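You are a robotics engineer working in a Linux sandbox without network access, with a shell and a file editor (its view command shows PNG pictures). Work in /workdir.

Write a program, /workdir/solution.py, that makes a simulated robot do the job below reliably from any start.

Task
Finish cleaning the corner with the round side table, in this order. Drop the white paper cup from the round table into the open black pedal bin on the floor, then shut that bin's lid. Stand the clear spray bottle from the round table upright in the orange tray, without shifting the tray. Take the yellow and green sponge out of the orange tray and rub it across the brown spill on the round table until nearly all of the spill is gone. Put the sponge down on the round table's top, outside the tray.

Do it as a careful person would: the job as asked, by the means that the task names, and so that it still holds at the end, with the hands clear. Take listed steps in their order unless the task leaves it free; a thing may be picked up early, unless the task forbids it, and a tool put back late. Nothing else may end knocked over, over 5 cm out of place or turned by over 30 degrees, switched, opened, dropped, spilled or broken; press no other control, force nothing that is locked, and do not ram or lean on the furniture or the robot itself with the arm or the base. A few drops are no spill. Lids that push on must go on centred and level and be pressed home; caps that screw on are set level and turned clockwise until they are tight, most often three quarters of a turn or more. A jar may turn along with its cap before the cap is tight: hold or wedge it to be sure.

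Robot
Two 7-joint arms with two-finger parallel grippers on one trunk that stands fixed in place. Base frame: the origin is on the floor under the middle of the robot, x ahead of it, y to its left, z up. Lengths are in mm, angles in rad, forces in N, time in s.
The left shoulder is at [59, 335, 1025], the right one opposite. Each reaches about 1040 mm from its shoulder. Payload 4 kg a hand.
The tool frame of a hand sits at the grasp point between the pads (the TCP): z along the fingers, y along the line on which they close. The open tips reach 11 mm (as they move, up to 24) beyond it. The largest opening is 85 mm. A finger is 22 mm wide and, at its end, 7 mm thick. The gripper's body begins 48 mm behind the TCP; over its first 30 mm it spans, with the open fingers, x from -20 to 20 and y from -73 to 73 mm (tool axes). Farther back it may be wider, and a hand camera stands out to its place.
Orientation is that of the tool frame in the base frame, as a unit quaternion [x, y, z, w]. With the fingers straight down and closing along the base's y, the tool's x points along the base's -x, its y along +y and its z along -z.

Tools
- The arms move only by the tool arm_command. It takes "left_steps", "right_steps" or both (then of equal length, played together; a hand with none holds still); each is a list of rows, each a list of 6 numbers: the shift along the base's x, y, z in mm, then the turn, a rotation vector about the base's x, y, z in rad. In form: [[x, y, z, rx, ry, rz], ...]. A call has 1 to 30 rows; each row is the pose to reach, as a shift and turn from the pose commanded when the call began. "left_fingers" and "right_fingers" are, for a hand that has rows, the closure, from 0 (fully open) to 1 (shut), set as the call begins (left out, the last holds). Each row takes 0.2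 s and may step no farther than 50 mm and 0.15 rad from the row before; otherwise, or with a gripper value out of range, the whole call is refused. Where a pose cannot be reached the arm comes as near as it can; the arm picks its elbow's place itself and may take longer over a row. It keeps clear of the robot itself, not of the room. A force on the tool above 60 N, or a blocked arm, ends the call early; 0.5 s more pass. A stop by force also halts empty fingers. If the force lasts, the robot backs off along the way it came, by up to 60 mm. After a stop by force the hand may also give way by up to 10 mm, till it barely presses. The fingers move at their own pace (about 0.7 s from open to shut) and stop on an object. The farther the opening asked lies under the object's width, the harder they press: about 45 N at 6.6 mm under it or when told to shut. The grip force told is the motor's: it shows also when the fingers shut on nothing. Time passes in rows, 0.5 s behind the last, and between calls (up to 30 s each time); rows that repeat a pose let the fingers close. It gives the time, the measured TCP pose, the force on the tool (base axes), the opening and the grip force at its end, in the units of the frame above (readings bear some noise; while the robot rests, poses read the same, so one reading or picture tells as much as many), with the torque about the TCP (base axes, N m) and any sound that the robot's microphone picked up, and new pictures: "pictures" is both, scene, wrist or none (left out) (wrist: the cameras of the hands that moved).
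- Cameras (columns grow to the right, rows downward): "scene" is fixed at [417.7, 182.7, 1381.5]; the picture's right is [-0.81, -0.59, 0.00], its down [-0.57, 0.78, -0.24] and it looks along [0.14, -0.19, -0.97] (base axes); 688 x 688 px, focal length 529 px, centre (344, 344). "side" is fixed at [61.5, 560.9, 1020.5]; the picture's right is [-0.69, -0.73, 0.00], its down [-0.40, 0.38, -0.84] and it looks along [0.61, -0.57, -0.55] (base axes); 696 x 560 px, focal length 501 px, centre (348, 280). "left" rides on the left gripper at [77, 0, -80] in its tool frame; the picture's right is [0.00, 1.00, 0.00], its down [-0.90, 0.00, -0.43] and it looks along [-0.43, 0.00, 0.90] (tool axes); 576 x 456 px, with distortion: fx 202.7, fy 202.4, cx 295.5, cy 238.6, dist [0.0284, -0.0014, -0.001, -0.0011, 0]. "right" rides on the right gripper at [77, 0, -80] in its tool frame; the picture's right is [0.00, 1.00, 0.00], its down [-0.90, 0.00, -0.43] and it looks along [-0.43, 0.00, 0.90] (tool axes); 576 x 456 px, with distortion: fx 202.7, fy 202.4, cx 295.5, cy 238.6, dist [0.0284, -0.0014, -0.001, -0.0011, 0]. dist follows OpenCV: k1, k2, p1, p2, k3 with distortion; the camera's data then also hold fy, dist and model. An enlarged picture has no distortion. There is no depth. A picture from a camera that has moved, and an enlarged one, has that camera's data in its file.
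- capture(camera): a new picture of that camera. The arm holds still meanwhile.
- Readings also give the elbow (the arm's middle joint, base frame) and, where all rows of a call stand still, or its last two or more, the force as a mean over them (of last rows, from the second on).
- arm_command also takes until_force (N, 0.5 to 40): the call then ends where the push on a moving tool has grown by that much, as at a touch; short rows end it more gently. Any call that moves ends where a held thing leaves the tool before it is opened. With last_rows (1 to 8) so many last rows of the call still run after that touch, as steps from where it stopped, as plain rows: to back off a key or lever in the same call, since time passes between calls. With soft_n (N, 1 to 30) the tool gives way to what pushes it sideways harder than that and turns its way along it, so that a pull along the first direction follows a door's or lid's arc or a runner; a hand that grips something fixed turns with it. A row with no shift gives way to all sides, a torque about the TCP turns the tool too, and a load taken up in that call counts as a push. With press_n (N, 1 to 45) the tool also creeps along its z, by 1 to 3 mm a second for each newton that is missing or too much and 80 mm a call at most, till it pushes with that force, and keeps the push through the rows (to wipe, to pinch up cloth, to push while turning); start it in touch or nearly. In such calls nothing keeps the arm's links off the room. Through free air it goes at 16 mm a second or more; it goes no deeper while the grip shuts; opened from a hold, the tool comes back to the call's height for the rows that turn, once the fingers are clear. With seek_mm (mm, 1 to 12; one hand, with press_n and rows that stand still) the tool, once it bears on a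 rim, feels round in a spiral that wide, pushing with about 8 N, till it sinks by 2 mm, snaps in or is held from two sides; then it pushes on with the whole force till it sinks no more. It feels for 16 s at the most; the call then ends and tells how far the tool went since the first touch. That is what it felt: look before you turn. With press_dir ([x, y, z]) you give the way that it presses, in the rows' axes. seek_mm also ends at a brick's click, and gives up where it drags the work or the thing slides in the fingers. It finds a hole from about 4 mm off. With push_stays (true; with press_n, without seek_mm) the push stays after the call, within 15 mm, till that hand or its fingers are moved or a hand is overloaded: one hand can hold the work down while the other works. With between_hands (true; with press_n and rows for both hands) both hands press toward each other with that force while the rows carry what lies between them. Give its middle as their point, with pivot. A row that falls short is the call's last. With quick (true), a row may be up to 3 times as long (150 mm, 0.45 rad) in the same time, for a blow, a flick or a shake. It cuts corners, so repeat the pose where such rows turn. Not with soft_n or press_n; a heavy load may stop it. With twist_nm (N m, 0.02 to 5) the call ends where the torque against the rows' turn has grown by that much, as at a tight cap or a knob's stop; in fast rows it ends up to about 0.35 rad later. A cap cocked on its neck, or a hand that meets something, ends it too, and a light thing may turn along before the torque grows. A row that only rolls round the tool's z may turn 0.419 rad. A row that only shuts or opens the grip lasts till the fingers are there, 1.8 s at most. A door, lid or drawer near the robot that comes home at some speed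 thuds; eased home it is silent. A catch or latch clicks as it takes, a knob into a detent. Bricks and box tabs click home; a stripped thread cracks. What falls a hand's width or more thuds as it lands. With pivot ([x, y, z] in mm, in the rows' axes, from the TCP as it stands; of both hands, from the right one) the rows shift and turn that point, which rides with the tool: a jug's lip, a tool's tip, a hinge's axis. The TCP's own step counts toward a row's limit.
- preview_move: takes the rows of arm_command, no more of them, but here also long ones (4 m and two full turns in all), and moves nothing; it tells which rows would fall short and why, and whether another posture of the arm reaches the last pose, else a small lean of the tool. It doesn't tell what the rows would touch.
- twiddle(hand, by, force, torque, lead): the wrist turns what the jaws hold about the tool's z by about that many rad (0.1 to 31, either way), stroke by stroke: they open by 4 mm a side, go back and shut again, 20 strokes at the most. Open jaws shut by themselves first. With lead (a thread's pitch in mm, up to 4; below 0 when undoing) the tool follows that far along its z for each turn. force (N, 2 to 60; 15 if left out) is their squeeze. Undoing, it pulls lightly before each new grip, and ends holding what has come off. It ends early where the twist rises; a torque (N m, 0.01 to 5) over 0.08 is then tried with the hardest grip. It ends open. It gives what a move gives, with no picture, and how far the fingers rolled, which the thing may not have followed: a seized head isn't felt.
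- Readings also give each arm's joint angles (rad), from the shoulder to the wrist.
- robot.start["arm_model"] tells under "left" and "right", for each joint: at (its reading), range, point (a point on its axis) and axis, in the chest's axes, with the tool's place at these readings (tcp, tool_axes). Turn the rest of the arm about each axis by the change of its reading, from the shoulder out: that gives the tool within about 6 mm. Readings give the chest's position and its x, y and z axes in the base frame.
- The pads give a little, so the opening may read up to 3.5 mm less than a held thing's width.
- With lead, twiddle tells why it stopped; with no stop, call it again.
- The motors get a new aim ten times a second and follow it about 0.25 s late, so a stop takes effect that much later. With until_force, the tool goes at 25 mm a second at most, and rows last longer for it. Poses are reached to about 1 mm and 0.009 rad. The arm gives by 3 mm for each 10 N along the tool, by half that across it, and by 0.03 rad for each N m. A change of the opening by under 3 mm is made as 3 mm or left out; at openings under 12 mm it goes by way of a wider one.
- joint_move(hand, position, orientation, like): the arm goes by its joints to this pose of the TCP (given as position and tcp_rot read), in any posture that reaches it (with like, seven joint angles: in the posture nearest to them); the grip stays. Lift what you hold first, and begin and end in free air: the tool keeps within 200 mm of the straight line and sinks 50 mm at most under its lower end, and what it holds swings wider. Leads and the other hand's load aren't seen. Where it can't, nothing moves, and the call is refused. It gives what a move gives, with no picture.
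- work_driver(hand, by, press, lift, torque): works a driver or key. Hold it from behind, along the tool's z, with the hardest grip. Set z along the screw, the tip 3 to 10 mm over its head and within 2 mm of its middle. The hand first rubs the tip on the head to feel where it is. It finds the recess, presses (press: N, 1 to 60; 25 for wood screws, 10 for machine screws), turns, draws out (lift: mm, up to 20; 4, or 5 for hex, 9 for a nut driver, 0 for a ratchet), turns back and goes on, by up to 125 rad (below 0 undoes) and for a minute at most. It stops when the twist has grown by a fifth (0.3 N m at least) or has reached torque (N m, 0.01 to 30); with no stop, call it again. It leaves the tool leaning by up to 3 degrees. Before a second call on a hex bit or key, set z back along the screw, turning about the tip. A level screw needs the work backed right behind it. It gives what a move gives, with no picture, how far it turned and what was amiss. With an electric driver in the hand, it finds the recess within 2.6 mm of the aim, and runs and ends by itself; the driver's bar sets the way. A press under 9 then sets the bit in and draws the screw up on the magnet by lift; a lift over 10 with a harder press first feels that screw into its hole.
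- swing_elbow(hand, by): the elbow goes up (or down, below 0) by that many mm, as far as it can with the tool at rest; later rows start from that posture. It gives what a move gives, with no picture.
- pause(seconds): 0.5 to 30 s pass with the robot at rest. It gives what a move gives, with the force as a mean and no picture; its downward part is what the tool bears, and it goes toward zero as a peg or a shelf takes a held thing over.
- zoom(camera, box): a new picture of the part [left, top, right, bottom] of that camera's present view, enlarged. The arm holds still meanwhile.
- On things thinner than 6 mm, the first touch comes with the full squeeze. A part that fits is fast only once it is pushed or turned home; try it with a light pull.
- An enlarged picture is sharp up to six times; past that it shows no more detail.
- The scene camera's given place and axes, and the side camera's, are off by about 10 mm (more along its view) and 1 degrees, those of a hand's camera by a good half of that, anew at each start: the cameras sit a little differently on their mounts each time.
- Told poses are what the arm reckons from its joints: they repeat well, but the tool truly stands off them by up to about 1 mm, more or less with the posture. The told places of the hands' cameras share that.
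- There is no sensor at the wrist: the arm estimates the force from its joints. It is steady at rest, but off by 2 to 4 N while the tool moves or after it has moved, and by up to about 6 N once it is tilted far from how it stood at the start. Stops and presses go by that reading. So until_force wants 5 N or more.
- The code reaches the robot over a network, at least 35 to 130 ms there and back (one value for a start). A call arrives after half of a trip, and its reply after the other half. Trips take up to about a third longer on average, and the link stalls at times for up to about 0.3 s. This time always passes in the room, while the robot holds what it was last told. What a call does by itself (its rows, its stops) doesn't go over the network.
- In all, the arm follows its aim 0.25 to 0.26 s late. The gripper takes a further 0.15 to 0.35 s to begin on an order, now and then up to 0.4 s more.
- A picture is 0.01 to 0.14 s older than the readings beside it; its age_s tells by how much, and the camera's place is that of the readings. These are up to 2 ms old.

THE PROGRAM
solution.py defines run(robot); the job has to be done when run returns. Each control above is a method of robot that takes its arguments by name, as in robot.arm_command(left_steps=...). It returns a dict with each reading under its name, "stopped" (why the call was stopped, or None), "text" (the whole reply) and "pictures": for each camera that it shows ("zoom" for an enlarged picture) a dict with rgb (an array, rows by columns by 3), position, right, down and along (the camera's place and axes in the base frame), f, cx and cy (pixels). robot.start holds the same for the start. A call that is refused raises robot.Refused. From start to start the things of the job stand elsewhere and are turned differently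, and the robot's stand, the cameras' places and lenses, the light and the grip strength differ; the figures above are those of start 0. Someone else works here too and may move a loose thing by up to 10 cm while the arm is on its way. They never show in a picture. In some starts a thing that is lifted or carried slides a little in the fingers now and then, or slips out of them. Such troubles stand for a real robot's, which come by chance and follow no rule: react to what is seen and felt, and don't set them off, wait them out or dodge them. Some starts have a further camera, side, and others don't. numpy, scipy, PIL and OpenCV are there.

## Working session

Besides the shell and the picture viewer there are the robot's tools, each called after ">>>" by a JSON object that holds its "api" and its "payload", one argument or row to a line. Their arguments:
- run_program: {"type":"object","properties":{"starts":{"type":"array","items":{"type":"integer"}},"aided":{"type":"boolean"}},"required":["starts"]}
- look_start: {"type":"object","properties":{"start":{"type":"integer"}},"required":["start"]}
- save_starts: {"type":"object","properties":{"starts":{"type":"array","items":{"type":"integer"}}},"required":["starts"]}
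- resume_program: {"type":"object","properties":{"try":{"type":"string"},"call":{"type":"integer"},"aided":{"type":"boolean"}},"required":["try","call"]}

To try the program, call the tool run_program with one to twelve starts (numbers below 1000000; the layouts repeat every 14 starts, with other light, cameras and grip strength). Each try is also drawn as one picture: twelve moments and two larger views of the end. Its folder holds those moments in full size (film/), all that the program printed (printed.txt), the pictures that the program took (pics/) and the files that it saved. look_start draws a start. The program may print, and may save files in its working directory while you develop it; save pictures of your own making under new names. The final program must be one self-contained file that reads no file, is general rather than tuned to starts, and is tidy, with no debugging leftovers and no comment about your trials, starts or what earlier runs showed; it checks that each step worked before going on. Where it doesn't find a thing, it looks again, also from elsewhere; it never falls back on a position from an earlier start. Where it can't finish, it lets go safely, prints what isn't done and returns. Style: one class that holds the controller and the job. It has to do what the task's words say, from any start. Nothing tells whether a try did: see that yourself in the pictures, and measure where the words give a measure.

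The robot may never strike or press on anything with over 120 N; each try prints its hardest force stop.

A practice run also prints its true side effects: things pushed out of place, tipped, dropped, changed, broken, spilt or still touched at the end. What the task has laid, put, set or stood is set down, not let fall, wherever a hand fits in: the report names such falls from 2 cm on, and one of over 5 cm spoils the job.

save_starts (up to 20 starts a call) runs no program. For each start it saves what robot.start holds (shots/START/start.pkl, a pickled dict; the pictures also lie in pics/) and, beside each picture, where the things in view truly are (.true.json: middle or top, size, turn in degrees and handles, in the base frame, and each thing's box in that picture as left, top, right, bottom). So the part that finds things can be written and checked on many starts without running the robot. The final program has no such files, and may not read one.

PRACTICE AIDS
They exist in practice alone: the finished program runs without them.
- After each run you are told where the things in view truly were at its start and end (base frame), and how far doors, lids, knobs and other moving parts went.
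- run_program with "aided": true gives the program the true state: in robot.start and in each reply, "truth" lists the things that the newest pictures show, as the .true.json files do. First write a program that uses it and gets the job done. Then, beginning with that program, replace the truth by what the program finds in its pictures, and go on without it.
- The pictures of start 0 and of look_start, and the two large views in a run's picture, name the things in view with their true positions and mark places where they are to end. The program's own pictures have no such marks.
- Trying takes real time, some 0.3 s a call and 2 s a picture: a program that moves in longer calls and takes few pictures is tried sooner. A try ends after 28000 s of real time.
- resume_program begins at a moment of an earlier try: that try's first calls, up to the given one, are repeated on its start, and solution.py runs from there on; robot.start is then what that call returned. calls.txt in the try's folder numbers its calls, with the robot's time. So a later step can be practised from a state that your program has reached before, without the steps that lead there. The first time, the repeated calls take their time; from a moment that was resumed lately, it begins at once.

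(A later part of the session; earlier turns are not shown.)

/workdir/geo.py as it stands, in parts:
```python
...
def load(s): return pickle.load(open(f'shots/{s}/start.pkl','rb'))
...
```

View /workdir/v/a.png

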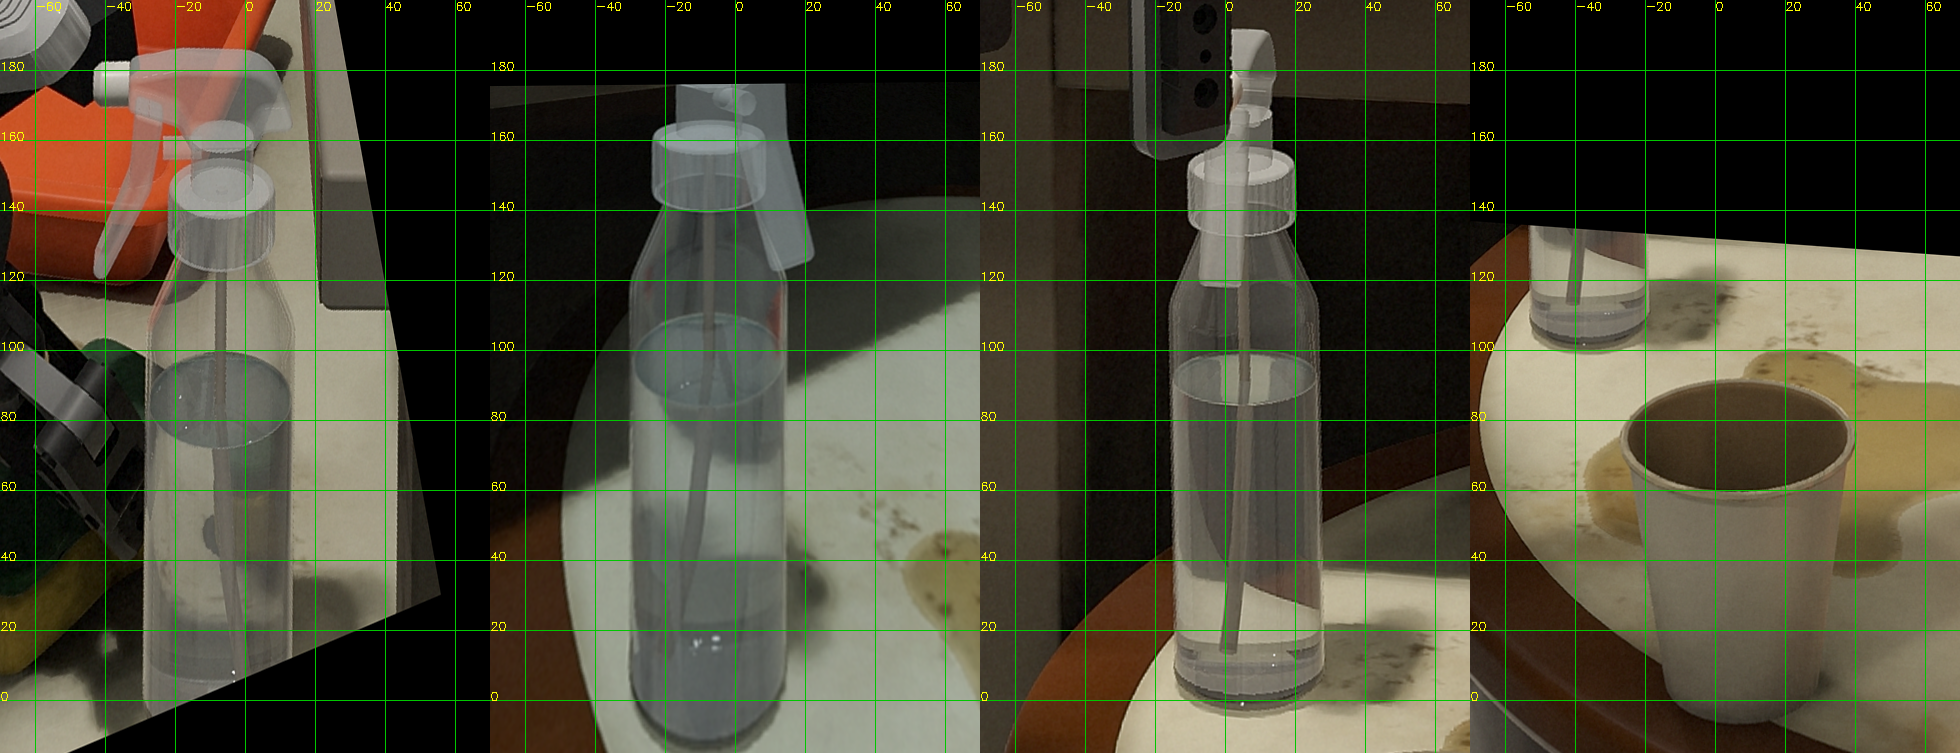

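```bash
cd /workdir
mkdir -p src; cat > src/10_base.py <<'E'
"""Clean the corner with the round side table: cup, bin lid, spray bottle, spill, sponge.

Lengths are in mm and angles in degrees; a pose is a pair (position, rotation matrix).
"""
import itertools

import cv2
import numpy as np
from scipy.optimize import least_squares
from scipy.spatial.transform import Rotation

UP = np.array([0.0, 0.0, 1.0])
OPEN = 85.0
REACH = 716.0                   # shoulder to wrist, with the elbow still a little bent
REST_JOINTS = [-0.3, 0.5, 0.0, 2.3, 0.0, 0.2, 0.3]

# Sizes of the things. Where they stand is always found in the pictures.
TABLE_RADIUS, INLAY_RADIUS = 279.0, 243.0
TRAY_HALF, TRAY_HEIGHT, TRAY_FLOOR = np.array([135.0, 114.0]), 45.0, 3.0
CUP_RADIUS, CUP_HEIGHT = 32.5, 70.0
BOTTLE_RADIUS, BOTTLE_HEIGHT = 21.5, 185.0
SPONGE_HALF = np.array([45.0, 30.0, 16.0])
BIN_RADIUS, BIN_HEIGHT, HINGE_OUT, LID_LENGTH = 128.0, 312.0, 139.0, 269.0


# ---------------------------------------------------------------- geometry

def heading(az):
    return np.array([np.cos(np.radians(az)), np.sin(np.radians(az)), 0.0])


def bearing(v):
    return float(np.degrees(np.arctan2(v[1], v[0])))


def wrap(angle, period=360.0):
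    return (angle + period / 2) % period - period / 2


def turn(axis, angle):
    return Rotation.from_rotvec(np.radians(angle) * np.asarray(axis, float)).as_matrix()


def hand_axes(az, tilt):
    """Fingers leaning by tilt from straight down toward az, the camera on the far side."""
    return turn(UP, az) @ turn([0, 1, 0], -tilt) @ np.diag([1.0, -1.0, -1.0])


def shifted(pose, by):
    return pose[0] + by, pose[1]


def backed(pose, by):
    return pose[0] - by * pose[1][:, 2], pose[1]


def sample_path(poses, step, angle_step=0.12):
    """Poses along the straight lines through the given ones, without the first."""
    out = []
    for (p, a), (q, b) in zip(poses, poses[1:]):
        spin = Rotation.from_matrix(b @ a.T).as_rotvec()
        count = int(max(np.linalg.norm(q - p) / step, np.linalg.norm(spin) / angle_step)) + 1
        for t in np.arange(1, count + 1) / count:
            out.append((p + t * (q - p), Rotation.from_rotvec(t * spin).as_matrix() @ a))
    return out


def rows_from(origin, poses):
    p, a = origin
    return [np.r_[q - p, Rotation.from_matrix(b @ a.T).as_rotvec()].tolist() for q, b in poses]


def corner_gap(*overhangs):
    """Signed distance to a block, from how far a point overhangs it along each axis."""
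    outside = np.sqrt(sum(np.maximum(o, 0) ** 2 for o in overhangs))
    return outside + np.minimum(np.maximum.reduce(np.broadcast_arrays(*overhangs)), 0)


def oblong_gap(points, centre, yaw, half, rounding=0.0):
    """Signed distance, seen from above, to a rectangle with rounded corners."""
    d = points[..., :2] - centre[:2]
    along, across = d @ heading(yaw)[:2], d @ heading(yaw + 90)[:2]
    return corner_gap(abs(along) - half[0] + rounding, abs(across) - half[1] + rounding) - rounding


def cylinder_gap(points, foot, axis, radius, low, high):
    d = points - foot
    h = d @ axis
    off = np.linalg.norm(d - h[..., None] * axis, axis=-1)
    return corner_gap(off - radius, np.maximum(low - h, h - high))


def finger_tip(opening):
    """How far the tips reach beyond the grasp point."""
    return 24.0 - 13.0 * (opening / OPEN) ** 2


def hand_spheres(opening):
    """The gripper, its cameras and the wrist as rows of (x, y, z, radius) in the tool frame."""
    tip, half = finger_tip(opening), opening / 2
    balls = [(0, 0, -66, 18), (80, 0, -96, 21), (52, 0, -113, 9), (-46, 0, -95, 19), (-46, 0, -109, 19)]
    balls += [(62, y, -150, 24) for y in (-28, 0, 28)]
    balls += [(0, 0, z, 41) for z in range(-130, -311, -30)]
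    for side in (-1, 1):
        balls.append((0, side * 21, -70, 19))
        for x in (-1, 1):
            balls += [(5 * x, side * (half + 6), tip - back, 6) for back in (6, 16, 26, 36)]
            knuckle, root = np.array([half + 19, tip - 52]), np.array([48 + 0.16 * opening, -84])
            for y, z in np.linspace(knuckle, root, 3):
                balls.append((7 * x, side * y, z, 12))
            balls.append((10 * x, side * (half / 2 + 8), tip / 2 - 56, 9))
    return np.array(balls, float)


def rod_spheres(foot, axis, sections):
    return np.array([np.r_[foot + h * axis, radius] for h, radius in sections])


def sponge_spheres(centre, axes):
    corners = itertools.product((-33, -11, 11, 33), (-18, 0, 18), (-4, 4))
    return np.array([np.r_[centre + axes @ c, 12.0] for c in corners])


def into_hand(spheres, pose):
    return np.c_[(spheres[:, :3] - pose[0]) @ pose[1], spheres[:, 3]]

E
cat > src/30_job.py <<'E'

class CornerCleaner:
    """Drives the two arms, keeps track of what stands where, and does the job."""

    def __init__(self, robot):
        self.robot = robot
        self.state = robot.start
        self.table = None       # middle of its top
        self.desk = None        # (a point on its front edge, direction away from us)
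        self.bin = None         # (middle of its mouth, direction of the hinge, lid angle)
        self.tray = None        # (middle of its foot, yaw)
        self.cup = None         # (middle of its foot, axis)
        self.bottle = None      # (middle of its foot, axis)
        self.sponge = None      # (middle, yaw)
        self.load = {"left": None, "right": None}
        self.arms = {}
        for hand, model in robot.start["arm_model"].items():
            joints = np.array(model["point"]) + robot.start["chest position"]
            tcp = np.array(model["tcp"]) + robot.start["chest position"]
            links = np.diff([joints[1], joints[3], joints[5], tcp], axis=0)
            self.arms[hand] = (joints[1], *np.linalg.norm(links, axis=1))

    # ------------------------------------------------------------ arm control

    def pose(self, hand):
        return (np.array(self.state[hand + "_position"]),
                Rotation.from_quat(self.state[hand + "_tcp_rot"]).as_matrix())

    def opening(self, hand):
        return self.state[hand + "_grip_width"]

    def command(self, hand, rows, **options):
        self.state = self.robot.arm_command(**{hand + "_steps": rows}, **options)
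        return self.state["stopped"] is None

    def follow(self, hand, poses, step=35.0, **options):
        """Go through the poses in straight lines; False if the arm stopped or fell short."""
        samples = sample_path([self.pose(hand)] + list(poses), step)
        for first in range(0, len(samples), 30):
            if not self.command(hand, rows_from(self.pose(hand), samples[first:first + 30]), **options):
                return False
        return np.linalg.norm(self.pose(hand)[0] - samples[-1][0]) < 12

    def grip(self, hand, opening):
        self.command(hand, [[0.0] * 6], **{hand + "_fingers": float(np.clip(1 - opening / OPEN, 0, 1))})

    def previews(self, hand, poses):
        rows = rows_from(self.pose(hand), sample_path([self.pose(hand)] + list(poses), 150.0, 0.4))
        return "fall short" not in self.robot.preview_move(**{hand + "_steps": rows[:30]})["text"]

    def rest_pose(self, hand):
        return np.array([370.0, 400.0 if hand == "left" else -400.0, 840.0]), hand_axes(0, 10)

    def take_rest_posture(self, hand):
        position, axes = self.rest_pose(hand)
        self.state = self.robot.joint_move(hand=hand, position=position.tolist(), like=REST_JOINTS,
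                                           orientation=Rotation.from_matrix(axes).as_quat().tolist())

    def wake(self, hand):
        """Draw the hand back from wherever it starts and bring its camera to the far side."""
        position, axes = self.pose(hand)
        rest = self.rest_pose(hand)[0]
        self.follow(hand, [(np.r_[position[:2], max(position[2], rest[2])], axes), (rest, axes)])
        self.take_rest_posture(hand)

    def rest(self, hand):
        if np.linalg.norm(self.pose(hand)[0] - self.rest_pose(hand)[0]) > 15:
            self.travel(hand, self.rest_pose(hand))
        if np.abs(np.array(self.state[hand + "_joint angles"]) - REST_JOINTS).max() > 0.6:
            self.take_rest_posture(hand)

    # ------------------------------------------------------------ room to move

    def obstacles(self, points):
        """Signed distance from the points to each thing that is known and not in a hand."""
        gaps = {"table": cylinder_gap(points, self.table, UP, TABLE_RADIUS, -80, 0)}
        height = points[..., 2] - self.table[2]
        if self.tray is not None:
            inset = -oblong_gap(points, *self.tray, TRAY_HALF, 20)
            wall = np.clip(23 - 0.22 * height, 13, 23)
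            walls = corner_gap(np.maximum(-inset, inset - wall), height - TRAY_HEIGHT)
            gaps["tray"] = walls
        if self.desk is not None:
            edge, away = self.desk
            depth, above = (points - edge) @ away, points[..., 2] - edge[2]
            beside_table = TABLE_RADIUS + 15 - np.linalg.norm((points - self.table)[..., :2], axis=-1)
            gaps["desk"] = np.minimum.reduce([corner_gap(-depth, np.maximum(above, -35 - above)),
                                              corner_gap(20 - depth, np.maximum(above, -110 - above)),
                                              corner_gap(20 - depth, above, beside_table), 120 - depth])
        if self.bin is not None:
            mouth, az, angle = self.bin
            hinge, along, normal = self.lid_frame(angle)
            gaps["bin"] = cylinder_gap(points, mouth, UP, BIN_RADIUS, -BIN_HEIGHT, 5)
            gaps["lid"] = cylinder_gap(points, hinge + HINGE_OUT * along, normal, BIN_RADIUS + 2, 0, 28)
            gaps["behind the bin"] = 115 - (points - hinge) @ heading(az)
        if self.cup is not None:
            gaps["cup"] = cylinder_gap(points, *self.cup, CUP_RADIUS, 0, CUP_HEIGHT)
        if self.bottle is not None:
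            gaps["bottle"] = cylinder_gap(points, *self.bottle, BOTTLE_RADIUS, 0, 125)
            gaps["trigger"] = cylinder_gap(points, *self.bottle, 36, 121, BOTTLE_HEIGHT)
        if self.sponge is not None:
            gaps["sponge"] = corner_gap(oblong_gap(points, *self.sponge, SPONGE_HALF, 8),
                                        points[..., 2] - self.sponge[0][2] - SPONGE_HALF[2])
        return gaps

    def lid_frame(self, angle):
        """The hinge, the direction from it along the lid, and the lid's outward normal."""
        mouth, az, _ = self.bin
        out, a = heading(az), np.radians(angle)
        return mouth + HINGE_OUT * out, np.sin(a) * UP - np.cos(a) * out, np.cos(a) * UP + np.sin(a) * out

    def reachable(self, hand, positions, axes):
        """Whether the arm gets there, elbow up, with its wrist not bent too sharply."""
        shoulder, upper, fore, tool = self.arms[hand]
        line = positions - tool * axes[..., 2] - shoulder
        span = np.linalg.norm(line, axis=-1, keepdims=True)
        line = line / span
        lift = UP - line * line[..., 2:]
        lift /= np.linalg.norm(lift, axis=-1, keepdims=True)
        part = (span ** 2 + upper ** 2 - fore ** 2) / (2 * span)
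        forearm = (span - part) * line - np.sqrt(np.maximum(upper ** 2 - part ** 2, 0)) * lift
        bend = (forearm * axes[..., 2]).sum(-1) / fore
        return (span[..., 0] < REACH) & (span[..., 0] > 300) & (bend > np.cos(1.85))

    def clearances(self, poses, spheres):
        """For each obstacle, the gap to the spheres of the tool frame at each pose."""
        positions, axes = (np.array(part) for part in zip(*poses))
        points = positions[:, None] + np.einsum("nij,kj->nki", axes, spheres[:, :3])
        return {name: (gap - spheres[:, 3]).min(axis=1) for name, gap in self.obstacles(points).items()}

    def crowding(self, hand, poses, spheres, wanted=None, usual=25.0):
        """A cost for each pose: 0 with the wanted room all round, inf if it touches or is out of reach."""
        positions, axes = (np.array(part) for part in zip(*poses))
        cost = np.where(self.reachable(hand, positions, axes), 0.0, np.inf)
        for name, gap in self.clearances(poses, spheres).items():
            room = (wanted or {}).get(name, usual)
            if room is not None:
                cost += np.where(gap < min(2.0, room / 3), np.inf, (np.maximum(room - gap, 0) / room) ** 2)
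        return cost

    def travel(self, hand, goal, step=35.0):
        """Go to a pose by the shortest of several ways that keeps hand and load off the room."""
        start = self.pose(hand)
        spheres = hand_spheres(self.opening(hand))
        if self.load[hand] is not None:
            spheres = np.vstack([spheres, self.load[hand]])
        ends = self.clearances([start, goal], spheres)
        shoulder = self.arms[hand][0]
        ways = [[goal]]
        for rise, draw in itertools.product((0, 25, 55, 90, 140, 200), (0, 50, 110, 180)):
            lifted = [shifted(pose, rise * UP - draw * heading(bearing(pose[0] - shoulder)))
                      for pose in (start, goal)]
            level = max(pose[0][2] for pose in lifted)
            levelled = [(np.r_[pose[0][:2], level], pose[1]) for pose in lifted]
            ways += [[lifted[0], goal], [lifted[1], goal], lifted + [goal], levelled + [goal]]
        rated = []
        for way in ways:
            samples = sample_path([start] + way, 15.0, 0.08)
            positions, axes = (np.array(part) for part in zip(*samples))
            from_start, from_goal = (np.linalg.norm(positions - end[0], axis=1) for end in (start, goal))
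            shortfall = 0.0
            for name, gap in self.clearances(samples, spheres).items():
                room = np.minimum(ends[name][0] + 0.15 * from_start, ends[name][1] + 0.15 * from_goal)
                shortfall = max(shortfall, (np.minimum(room, 25.0) - gap).max())
            if shortfall < 12:
                length = np.linalg.norm(np.diff(np.vstack([start[0], positions]), axis=0), axis=1).sum()
                awkward = np.mean(~self.reachable(hand, positions, axes))
                rated.append((length + 60 * max(shortfall - 2, 0) + 3000 * awkward, way))
        for _, way in sorted(rated, key=lambda item: item[0])[:8]:
            if self.previews(hand, way):
                return self.follow(hand, way, step)
        return False

    # ------------------------------------------------------------ picking up and setting down

    def holds(self, hand, least_force):
        return self.state[hand + "_grasp_force"] > least_force and self.opening(hand) > 20

    def best_grasp(self, hand, grasps, costs, wanted, retreat):
        """The (cost, grasp) that leaves most room on the way in, or (inf, None)."""
        spheres = hand_spheres(OPEN)
        total = np.array(costs, float) + self.crowding(hand, grasps, spheres, wanted)
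        for distance in (25, 55, 90):
            total += self.crowding(hand, [retreat(g, distance) for g in grasps], spheres, wanted) / 3
        best = int(np.argmin(total))
        return total[best], grasps[best] if np.isfinite(total[best]) else None

    def close_in(self, hand, find, plan, retreat):
        """Bring the open hand round a thing, looking again at each stage. Gives the grasp or None."""
        stages = (130, 70, 35)
        stage = 0
        for _ in range(10):
            grasp = plan(hand)[1]
            if grasp is None:
                return None
            position, axes = self.pose(hand)
            if stage > 0:
                aim = retreat(grasp, stages[stage - 1])
                if np.linalg.norm(aim[0] - position) > 18 or np.trace(aim[1] @ axes.T) < 2.85:
                    stage = 0
            if stage == len(stages):
                return grasp if self.follow(hand, [grasp], 12.0, until_force=12) else None
            if stage == 0:
                arrived = self.travel(hand, retreat(grasp, stages[0]))
            else:
                arrived = self.follow(hand, [retreat(grasp, stages[stage])], 20.0)
            if not arrived or not find(hand):
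                return None
            stage += 1
        return None

    def let_go(self, hand, retreat=backed):
        self.grip(hand, OPEN)
        self.load[hand] = None
        self.follow(hand, [retreat(self.pose(hand), 90)], 20.0)

    def lower(self, hand, depth, force=5.0):
        """Go down until the load bears on something; False if it met nothing."""
        self.follow(hand, [shifted(self.pose(hand), -depth * UP)], 8.0, until_force=force)
        return self.state["stopped"] is not None

    # ------------------------------------------------------------ the cup

    def cup_grasp(self, hand):
        foot, axis = self.cup
        radial = bearing(foot - self.arms[hand][0])
        options = list(itertools.product(range(-70, 71, 10), range(15, 66, 5)))
        grasps = [(foot + (CUP_HEIGHT - 20) * axis, hand_axes(round(radial / 5) * 5 + az, tilt)) for az, tilt in options]
        costs = [(az / 120) ** 2 + ((tilt - 32) / 80) ** 2 for az, tilt in options]
        return self.best_grasp(hand, grasps, costs, {"cup": 7, "table": 12}, backed)

    def drop_pose(self, hand):
        mouth = self.bin[0]
        radial = bearing(mouth - self.arms[hand][0])
        held = np.degrees(np.arccos(-self.pose(hand)[1][2, 2]))
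        options = list(itertools.product((-20, 0, 20), range(15, 66, 5), (85, 110, 140)))
        poses = [(mouth + height * UP, hand_axes(radial + az, tilt)) for az, tilt, height in options]
        costs = [(az / 60) ** 2 + ((tilt - held) / 20) ** 2 + height / 100 for az, tilt, height in options]
        return poses[int(np.argmin(costs + self.crowding(hand, poses, hand_spheres(55))))]

    def bin_the_cup(self):
        for _ in range(4):
            if not self.find_cup():
                return self.cup_in_bin()
            hand = min(self.arms, key=lambda h: self.cup_grasp(h)[0] + 0.5 * (h == "left"))
            if self.close_in(hand, self.find_cup, self.cup_grasp, backed) is not None:
                self.grip(hand, 54)
                self.load[hand] = into_hand(rod_spheres(*self.cup, [(22, 24), (42, 31)]), self.pose(hand))
                self.cup = None
                self.follow(hand, [shifted(self.pose(hand), 15 * UP)], 10.0)
                if self.holds(hand, 0.8) and self.travel(hand, self.drop_pose(hand), 25.0) and self.holds(hand, 0.8):
                    self.let_go(hand)
                    done = self.cup_in_bin(hand)
                    self.rest(hand)
                    return done
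            self.let_go(hand)
            self.rest(hand)
        return False

    # ------------------------------------------------------------ the lid

    def lid_pose(self, angle, depth):
        """The open fingers on either side of the lid's free edge, reaching over it by depth."""
        hinge, along, normal = self.lid_frame(angle)
        az = self.bin[1]
        lean = np.interp(angle, [10, 98], [62, 18])
        axes = turn(heading(az + 90), -lean) @ hand_axes(az - 90, 0)
        return hinge + LID_LENGTH * along + 7 * normal + (depth - finger_tip(60)) * axes[:, 2], axes

    def shut_the_lid(self):
        hand = "left"
        angle = self.bin[2]
        self.grip(hand, 60)
        self.travel(hand, self.lid_pose(angle, -50))
        self.follow(hand, [self.lid_pose(angle, 32)], 12.0, until_force=10)
        self.follow(hand, [self.lid_pose(a, 32) for a in np.arange(angle, 11, -4.0)], 25.0)
        self.follow(hand, [self.lid_pose(12, -25)], 6.0)
        self.bin = (*self.bin[:2], 0.0)
        self.grip(hand, 0)
        hinge, along, _ = self.lid_frame(0)
        above = (hinge + 200 * along + (55 + finger_tip(0)) * UP, hand_axes(bearing(hinge - self.arms[hand][0]), 10))
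        self.travel(hand, above)
        self.lower(hand, 45, 6)
        print('lid touch', self.pose(hand)[0][2] - finger_tip(0) - hinge[2])
        self.follow(hand, [above], 20.0)
        self.rest(hand)
        self.grip(hand, OPEN)
        return True

    # ------------------------------------------------------------ the bottle

    @staticmethod
    def level_retreat(pose, distance):
        return shifted(pose, distance * (0.15 * UP - heading(bearing(pose[1][:, 2]))))

    def bottle_grasp(self, hand):
        foot, axis = self.bottle
        radial = round(bearing(foot - self.arms[hand][0]) / 5) * 5
        options = list(itertools.product(range(-60, 61, 10), (66, 70, 74)))
        grasps = [backed((foot + 82 * axis, hand_axes(radial + az, tilt)), 5) for az, tilt in options]
        costs = [((az - 10) / 100) ** 2 + ((tilt - 68) / 10) ** 2 for az, tilt in options]
        return self.best_grasp(hand, grasps, costs, {"bottle": 14, "trigger": 10, "table": 12}, self.level_retreat)

    def bottle_place(self, hand, foot_in_hand):
        centre, yaw = self.tray
        axes = self.pose(hand)[1]
        own = bearing(axes[:, 2])
        poses, costs = [], []
        for a, b in itertools.product(range(-72, 73, 12), range(-48, 49, 12)):
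            foot = centre + a * heading(yaw) + b * heading(yaw + 90) + TRAY_FLOOR * UP
            radial = bearing(foot - self.arms[hand][0])
            from_sponge = np.inf if self.sponge is None else np.linalg.norm((foot - self.sponge[0])[:2])
            for az in range(-45, 46, 15):
                turned = turn(UP, radial + az - own) @ axes
                poses.append((foot - turned @ foot_in_hand, turned))
                costs.append((az / 120) ** 2 + (max(160 - from_sponge, 0) / 50) ** 2)
        wanted = {"table": None, "tray": 15}
        total = costs + self.crowding(hand, poses, self.load[hand], dict(wanted, tray=25))
        for distance in (0, 40, 90):
            total += self.crowding(hand, [self.level_retreat(p, distance) for p in poses], hand_spheres(OPEN), wanted) / 2
        return poses[int(np.argmin(total))] if np.isfinite(total.min()) else None

    def stand_the_bottle(self):
        hand = "right"
        for _ in range(4):
            self.find_tray_and_sponge()
            if not self.find_bottle():
                return False
            if self.close_in(hand, self.find_bottle, self.bottle_grasp, self.level_retreat) is not None:
                self.grip(hand, 36)
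                sections = [(h, BOTTLE_RADIUS) for h in (21, 45, 70, 100)] + [(135, 30), (160, 32)]
                self.load[hand] = into_hand(rod_spheres(*self.bottle, sections), self.pose(hand))
                foot_in_hand = (self.bottle[0] - self.pose(hand)[0]) @ self.pose(hand)[1]
                self.bottle = None
                self.follow(hand, [shifted(self.pose(hand), 12 * UP)], 8.0)
                place = self.bottle_place(hand, foot_in_hand)
                if self.holds(hand, 4) and self.travel(hand, shifted(place, 25 * UP), 20.0) and self.holds(hand, 4):
                    self.peek(hand)
                    self.lower(hand, 35)
                    position, axes = self.pose(hand)
                    self.bottle = (position + axes @ foot_in_hand, UP)
                    self.let_go(hand, self.level_retreat)
                    self.find_bottle(hand)
                    self.rest(hand)
                    return True
            self.let_go(hand, self.level_retreat)
            self.rest(hand)
        return False

    # ------------------------------------------------------------ the sponge

    @staticmethod
    def steep_retreat(pose, distance):
        return shifted(pose, distance * (0.6 * UP - 0.45 * pose[1][:, 2]))

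    @staticmethod
    def sponge_pose(centre, az, tilt):
        """The grasp across the sponge's width, with the tips a little over its underside."""
        axes = hand_axes(az, tilt)
        t = np.radians(tilt)
        height = finger_tip(44) * np.cos(t) + 11 * np.sin(t) + 9 - SPONGE_HALF[2]
        return centre + height * UP - 8 * np.sin(t) * heading(az), axes

    def sponge_grasp(self, hand, sponge=None):
        centre, yaw = self.sponge if sponge is None else sponge
        radial = bearing(centre - self.arms[hand][0])
        az = radial + wrap(yaw - radial, 180)
        tilts = range(20, 51, 5)
        grasps = [self.sponge_pose(centre, az, tilt) for tilt in tilts]
        costs = [((tilt - 30) / 40) ** 2 + ((az - radial) / 90) ** 2 for tilt in tilts]
        return self.best_grasp(hand, grasps, costs, {"sponge": None, "table": 8, "tray": 10}, self.steep_retreat)

    def take_sponge(self, hand):
        grasp = self.close_in(hand, self.find_sponge, self.sponge_grasp, self.steep_retreat)
        if grasp is None:
            return False
        self.grip(hand, 42)
        centre, yaw = self.sponge
        self.load[hand] = into_hand(sponge_spheres(centre, turn(UP, yaw)), grasp)
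        self.sponge = None
        self.follow(hand, [shifted(grasp, 12 * UP)], 8.0)
        return self.holds(hand, 1.5)

    def sponge_pose_at(self, hand, foot, az):
        """The pose that puts the held sponge flat on foot with its length along az."""
        axes = self.pose(hand)[1]
        axes = turn(UP, az - bearing(axes[:, 2])) @ axes
        return foot + SPONGE_HALF[2] * UP - axes @ self.load[hand][:, :3].mean(axis=0), axes

    def set_sponge_down(self, hand, pose):
        if not (self.travel(hand, shifted(pose, 12 * UP), 25.0) and self.holds(hand, 1.5)):
            return False
        self.lower(hand, 14)
        self.let_go(hand, self.steep_retreat)
        return self.find_sponge(hand)

    def turn_sponge_for(self, taker, hand):
        """Lay the sponge in the tray so that the wiping arm can take it across its width."""
        centre = self.sponge[0]
        if not self.take_sponge(hand):
            return False
        options = []
        for dx, dy, az in itertools.product(range(-60, 61, 15), range(-60, 61, 15), range(-40, 41, 10)):
            middle = centre + np.array([dx, dy, 0.0])
            if oblong_gap(middle, *self.tray, TRAY_HALF) < -50:
                options.append((middle, az))
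        poses = [self.sponge_pose_at(hand, middle - SPONGE_HALF[2] * UP, az) for middle, az in options]
        costs = self.crowding(hand, poses, self.load[hand], {"table": None, "tray": 15})
        costs += self.crowding(hand, poses, hand_spheres(OPEN), {"table": None, "tray": 10})
        for k in np.flatnonzero(np.isfinite(costs)):
            costs[k] += self.sponge_grasp(taker, options[k])[0] + (np.linalg.norm(options[k][0] - centre) / 200) ** 2
        return self.set_sponge_down(hand, poses[int(np.argmin(costs))])

    def strokes(self, hand, spill):
        """Sideways strokes, as (first pose, last pose), that together cover the spill's points."""
        lanes = []
        middle = spill.mean(axis=0)
        radial = bearing(middle - self.arms[hand][0])
        spheres = hand_spheres(self.opening(hand))
        for az in radial + np.arange(-45, 46, 7.5):
            along, across = heading(az), heading(az + 90)
            a, b = (spill - middle) @ along, (spill - middle) @ across
            stops = np.arange(b.min() - 18, b.max() + 24, 6.0)
            origin = self.sponge_pose_at(hand, middle, az)
            for offset in np.arange(a.min(), a.max() + 6, 6.0):
                shifts = offset * along + stops[:, None] * across
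                poses = [shifted(origin, shift) for shift in shifts]
                free = np.linalg.norm((middle + shifts - self.table)[:, :2], axis=1) < TABLE_RADIUS - 30
                free &= self.reachable(hand, origin[0] + shifts, origin[1])
                for body, room in ((self.load[hand], 8), (spheres, 14)):
                    for name, gap in self.clearances(poses, body).items():
                        free &= (gap > room) | (name == "table")
                runs = np.split(np.flatnonzero(free), np.flatnonzero(np.diff(np.flatnonzero(free)) > 1) + 1)
                run = max(runs, key=len)
                if len(run) > 3:
                    covered = (abs(a - offset) < 32) & (b > stops[run[0]] - 18) & (b < stops[run[-1]] + 18)
                    lanes.append((covered, b, stops[run], [poses[k] for k in run], abs(az - radial)))
        strokes, left = [], np.ones(len(spill), bool)
        while lanes and len(strokes) < 6:
            covered, b, stops, poses, _ = max(lanes, key=lambda lane: (lane[0] & left).sum() * (1 - lane[4] / 400))
            if not (covered & left).any():
                break
            low, high = b[covered & left].min(), b[covered & left].max()
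            first, last = (int(np.argmin(abs(stops - end))) for end in (low - 18, high + 18))
            strokes.append((poses[first], poses[last]))
            left &= ~covered
        return strokes

    def rub(self, hand, first, last):
        if not (self.travel(hand, shifted(first, 15 * UP), 25.0) and self.holds(hand, 1.5)):
            return False
        self.lower(hand, 20)
        start = self.pose(hand)
        end = shifted(start, last[0] - first[0])
        rows = rows_from(start, sample_path([start, end, start], 14.0))
        self.command(hand, rows[:30], press_n=8, press_dir=[0, 0, -1])
        self.follow(hand, [shifted(first, 15 * UP)], 12.0)
        return self.holds(hand, 1.5)

    def wipe_the_spill(self):
        hand = "right"
        spill = self.find_spill()
        self.find_tray_and_sponge()
        if self.sponge_grasp(hand)[0] > 0.6:
            self.turn_sponge_for(hand, "left")
            self.rest("left")
        if not self.take_sponge(hand):
            return False
        for first, last in self.strokes(hand, spill):
            if not self.rub(hand, first, last):
                return False
        self.travel(hand, (self.table + [-330, -60, 230], self.pose(hand)[1]))
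        self.peek(hand)
        middle = spill.mean(axis=0)
        self.set_sponge_down(hand, self.sponge_pose_at(hand, middle, bearing(middle - self.arms[hand][0])))
        self.rest(hand)
        return True

    def work(self):
        for hand in self.arms:
            self.wake(hand)
        self.survey()
        for step in (self.bin_the_cup, self.shut_the_lid, self.stand_the_bottle, self.wipe_the_spill):
            print(step.__name__, step())

E
cat > src/dev_truth.py <<'E'

class Dev(CornerCleaner):
    T={}
    def command(self, hand, rows, **options):
        ok=super().command(hand, rows, **options); o=self.state
        extra=[l[:150] for l in o['text'].split('\n') if not l.startswith(('left_','right_','chest','clock','left joints','right joints'))]
        import inspect
        who=[f.function for f in inspect.stack()[1:5] if f.function not in('follow','work','run')][:2]
        print(hand[0],o['clock'],len(rows),'/'.join(who),np.round(o[hand+'_position']).astype(int),np.round(o[hand+'_joint angles'],1),'F',o[hand+'_wrist_force'],'w',o[hand+'_grip_width'],o[hand+'_grasp_force'],extra or '')
        return ok
    def travel(self,hand,goal,step=35.):
        ok=super().travel(hand,goal,step)
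        if not ok: print('TRAVEL FAILED',hand,goal[0])
        return ok
    def peek(self,cam):
        import json
        o=self.robot.capture(camera=cam); self.n=getattr(self,'n',0)+1
        for t in o['truth']:
            n=t['name']
            if n=='round side table' and 'top' in t: n='spot'
            old=self.T.get(n)
            if old and 'centre' in t and n in('used paper cup','spray bottle','sponge','plastic tray','inner pail') and np.linalg.norm(np.array(t['centre'])-old['centre'])>4: print('   MOVED',n,old['centre'],t['centre'],t.get('yaw'),t.get('tilt'))
            self.T[n]=t
        import inspect
        with open('log.jsonl','a') as f: f.write(json.dumps({'cam':cam,'who':inspect.stack()[1].function,'pos':o['pictures'][cam]['position'].tolist(),'age':o['pictures'][cam]['age_s'],'T':self.T,'state':{k:v for k,v in self.state.items() if k.startswith(('left_','right_'))}})+'\n')
    def survey(self):
        for t in self.robot.start['truth']: self.T[t['name'] if not(t['name']=='round side table' and 'top' in t) else 'spot']=t
        self.peek('scene'); T=self.T
        self.table=np.array(T['spot']['top'])+[138,53,0]
        self.desk=(self.table+47*heading(-45)+239*UP,heading(-45))
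        self.bin=(np.r_[T['inner pail']['centre'][:2],312.],48.,98.)
        self.find_tray_and_sponge(0); self.find_bottle(0); self.find_cup(0)
        radial=bearing(self.table-self.arms['right'][0])
        for off,az,tilt,dist,z in ((-10,35,45,330,800),(10,-10,55,380,760),(40,-40,40,300,830),(45,50,25,250,830)):
            self.travel('right',(np.r_[(self.table-dist*heading(radial-off))[:2],z],hand_axes(az,tilt))); self.peek('right')
    def find_tray_and_sponge(self,cam='scene'):
        if cam: self.peek(cam)
        t=self.T['orange tray']; self.tray=(np.array(t['top'])-3*UP,t['yaw']); return self.find_sponge(0)
    def find_sponge(self,cam='scene'):
        if cam: self.peek(cam)
        t=self.T['sponge']; c=np.array(t['corners']); e=max((c[1]-c[0],c[2]-c[1]),key=lambda v:np.linalg.norm(v[:2]))
        self.sponge=(np.array(t['centre']),bearing(e)); return True
    def find_bottle(self,cam='scene'):
        if cam: self.peek(cam)
        t=self.T['spray bottle']; self.bottle=(np.array(t['centre'])-72.5*UP,UP)
        if t['tilt']>10: print('BOTTLE DOWN',t); return False
        return True
    def find_cup(self,cam='scene'):
        if cam: self.peek(cam)
        t=self.T['used paper cup']; self.cup=(np.array(t['centre'])-35*UP,UP)
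        if t['tilt']>10 or t['centre'][2]<500: print('CUP DOWN',t); self.cup=None; return False
        return True
    def cup_in_bin(self,cam='scene'):
        self.peek(cam); return True
    def find_spill(self):
        self.peek('scene'); o=np.array(self.T['spot']['top'])
        return np.array([o+a*heading(-45)+b*heading(45) for a in range(-72,73,4) for b in range(-56,57,4) if (a/72)**2+(b/56)**2<1])

def run(robot):
    c=Dev(robot); c.work(); c.peek('scene')
E
cat > build.sh <<'E'
#!/bin/bash
cd /workdir; cat "$@" > solution.py; python3 -m py_compile solution.py
E
chmod +x build.sh; ./build.sh src/10_base.py src/30_job.py src/dev_truth.py
```

```text
(no output)
```

>>> {"api": "run_program", "payload": {
  "starts": [4],
  "aided": true
}}

```text
start 4: the program ran to its end; ended at 226 s after 135 calls; force stops 0; side effects: none; picture: runs/008_start4/film.png
truly, at the start (base frame, mm): used paper cup middle [653.0, -96.0, 556.0], turned -41.0 degrees; inner pail middle [607.0, 225.0, 173.0], turned -42.0 degrees; floor bin lid middle [723.0, 355.0, 427.0], turned to 98.0 degrees (shut 0.0, open 98.0); spray bottle middle [743.0, -332.0, 593.0], turned -45.0 degrees; orange tray top [870.0, -36.0, 524.0], turned -57.0 degrees; sponge middle [838.0, 15.0, 540.0]; round side table top [745.0, -220.0, 521.0], turned -45.0 degrees; clear spray bottle trigger middle [724.0, -313.0, 672.0], turned to -0.0 degrees (shut 0.0, open 20.0); spray head middle [737.0, -326.0, 618.0], turned -45.0 degrees
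truly, at the end (base frame, mm): used paper cup middle [595.0, 266.0, 79.0], turned -11.0 degrees; inner pail middle [607.0, 225.0, 173.0], turned -42.0 degrees; floor bin lid middle [620.0, 240.0, 331.0], turned to -0.0 degrees (shut 0.0, open 98.0); spray bottle middle [869.0, -122.0, 596.0], turned -30.0 degrees; orange tray top [871.0, -36.0, 524.0], turned -57.0 degrees; sponge middle [747.0, -217.0, 537.0]; round side table top [745.0, -220.0, 521.0], turned -45.0 degrees
truly, parts that move: floor bin lid turns from 0 (shut) to 98 (open) degrees: 98 at the start, -0 to 98 on the way, -0 at the end; clear spray bottle trigger turns from 0 (shut) to 20 (open) degrees: -0 at the start, -0 to -0 on the way, -0 at the end; floor bin pail handle turns from 0 (shut) to 180 (open) degrees: -0 at the start, -0 to -0 on the way, -0 at the end; floor bin pedal turns from 0 (shut) to 10 (open) degrees: -0 at the start, -0 to -0 on the way, -0 at the end
 -304  560] [-0.1  1.3 -0.1  1.5  0.1 -0.2  0.1] F [-1.7, -2.0, 0.1] w 43.2 5.5 ["stopped in row 3 (right hand): the force on the tool changed by as much as was asked; the commanded pose now lies on the row's line, as far along as t"]
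r 195.7 22 rub/wipe_the_spill [ 713 -299  552] [-0.1  1.3 -0.1  1.5  0.1 -0.2  0.1] F [-1.2, 2.1, 7.4] w 43.7 7.7 
r 196.6 2 rub/wipe_the_spill [ 708 -311  562] [-0.1  1.3 -0.1  1.5  0.1 -0.2  0.1] F [-0.2, 0.1, 0.7] w 43.2 5.4 
r 198.7 6 travel/travel [ 785 -251  569] [-0.1  1.4 -0.3  1.2  0.3  0.1  0.3] F [-1.0, 0.9, -0.2] w 42.7 5.4 
r 200.0 3 lower/rub [ 786 -251  561] [-0.1  1.4 -0.3  1.2  0.3  0.1  0.3] F [1.6, -0.8, 2.8] w 43.2 5.6 ["stopped in row 3 (right hand): the force on the tool changed by as much as was asked; the commanded pose now lies on the row's line, as far along as t"]
r 203.8 16 rub/wipe_the_spill [ 786 -245  553] [-0.1  1.5 -0.3  1.1  0.3  0.1  0.3] F [-2.1, 4.8, 6.7] w 43.7 6.9 
r 204.7 2 rub/wipe_the_spill [ 783 -258  562] [-0.1  1.4 -0.3  1.2  0.3  0.1  0.3] F [-0.8, 0.0, 0.0] w 42.7 5.2 
r 206.1 3 travel/travel [ 752 -292  569] [-0.   1.3 -0.1  1.4  0.1 -0.1  0.1] F [-0.6, -1.3, -0.4] w 42.7 5.1 
r 207.6 3 lower/rub [ 753 -292  559] [-0.   1.4 -0.1  1.4  0.1 -0.1  0.1] F [-0.8, -3.4, 0.9] w 43.2 6.4 ["stopped in row 3 (right hand): the force on the tool changed by as much as was asked; the commanded pose now lies on the row's line, as far along as t"]
r 208.9 4 rub/wipe_the_spill [ 753 -288  555] [-0.   1.4 -0.1  1.4  0.1 -0.1  0.1] F [-3.1, 2.3, 5.3] w 43.2 6.7 
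r 209.9 2 rub/wipe_the_spill [ 750 -296  564] [-0.   1.3 -0.1  1.4  0.1 -0.1  0.1] F [0.1, -0.8, -0.1] w 42.7 5.5 
r 212.6 9 travel/travel [ 553 -227  751] [ 0.2  0.8  0.   2.2 -0.1 -0.3  0. ] F [-0.3, -1.8, 0.0] w 42.7 4.3 
   MOVED sponge [824.0, -16.0, 540.0] [561.0, -224.0, 727.0] None None
r 215.7 11 travel/travel [ 741 -221  564] [ 0.1  1.3 -0.   1.4 -0.  -0.1  0. ] F [-0.8, -1.0, 3.0] w 42.7 5.2 
r 216.8 2 lower/set_sponge_down [ 743 -220  556] [ 0.2  1.4 -0.   1.4 -0.  -0.1  0. ] F [-1.4, -0.8, 6.2] w 43.7 7.0 
r 219.5 1 grip/let_go [ 743 -220  557] [ 0.2  1.4 -0.   1.4 -0.  -0.1  0. ] F [0.3, -0.6, 1.1] w 85.2 0.1 
r 221.2 5 let_go/set_sponge_down [ 721 -224  640] [ 0.1  1.2 -0.   1.6 -0.  -0.1  0. ] F [0.3, -1.5, 2.2] w 85.2 0.1 
   MOVED sponge [561.0, -224.0, 727.0] [747.0, -217.0, 537.0] None None
r 225.6 14 travel/travel [ 371 -400  840] [-0.4  0.3 -0.1  2.4  0.   0.3  0.2] F [-0.7, -1.9, 0.0] w 85.2 0.1 
wipe_the_spill True
```

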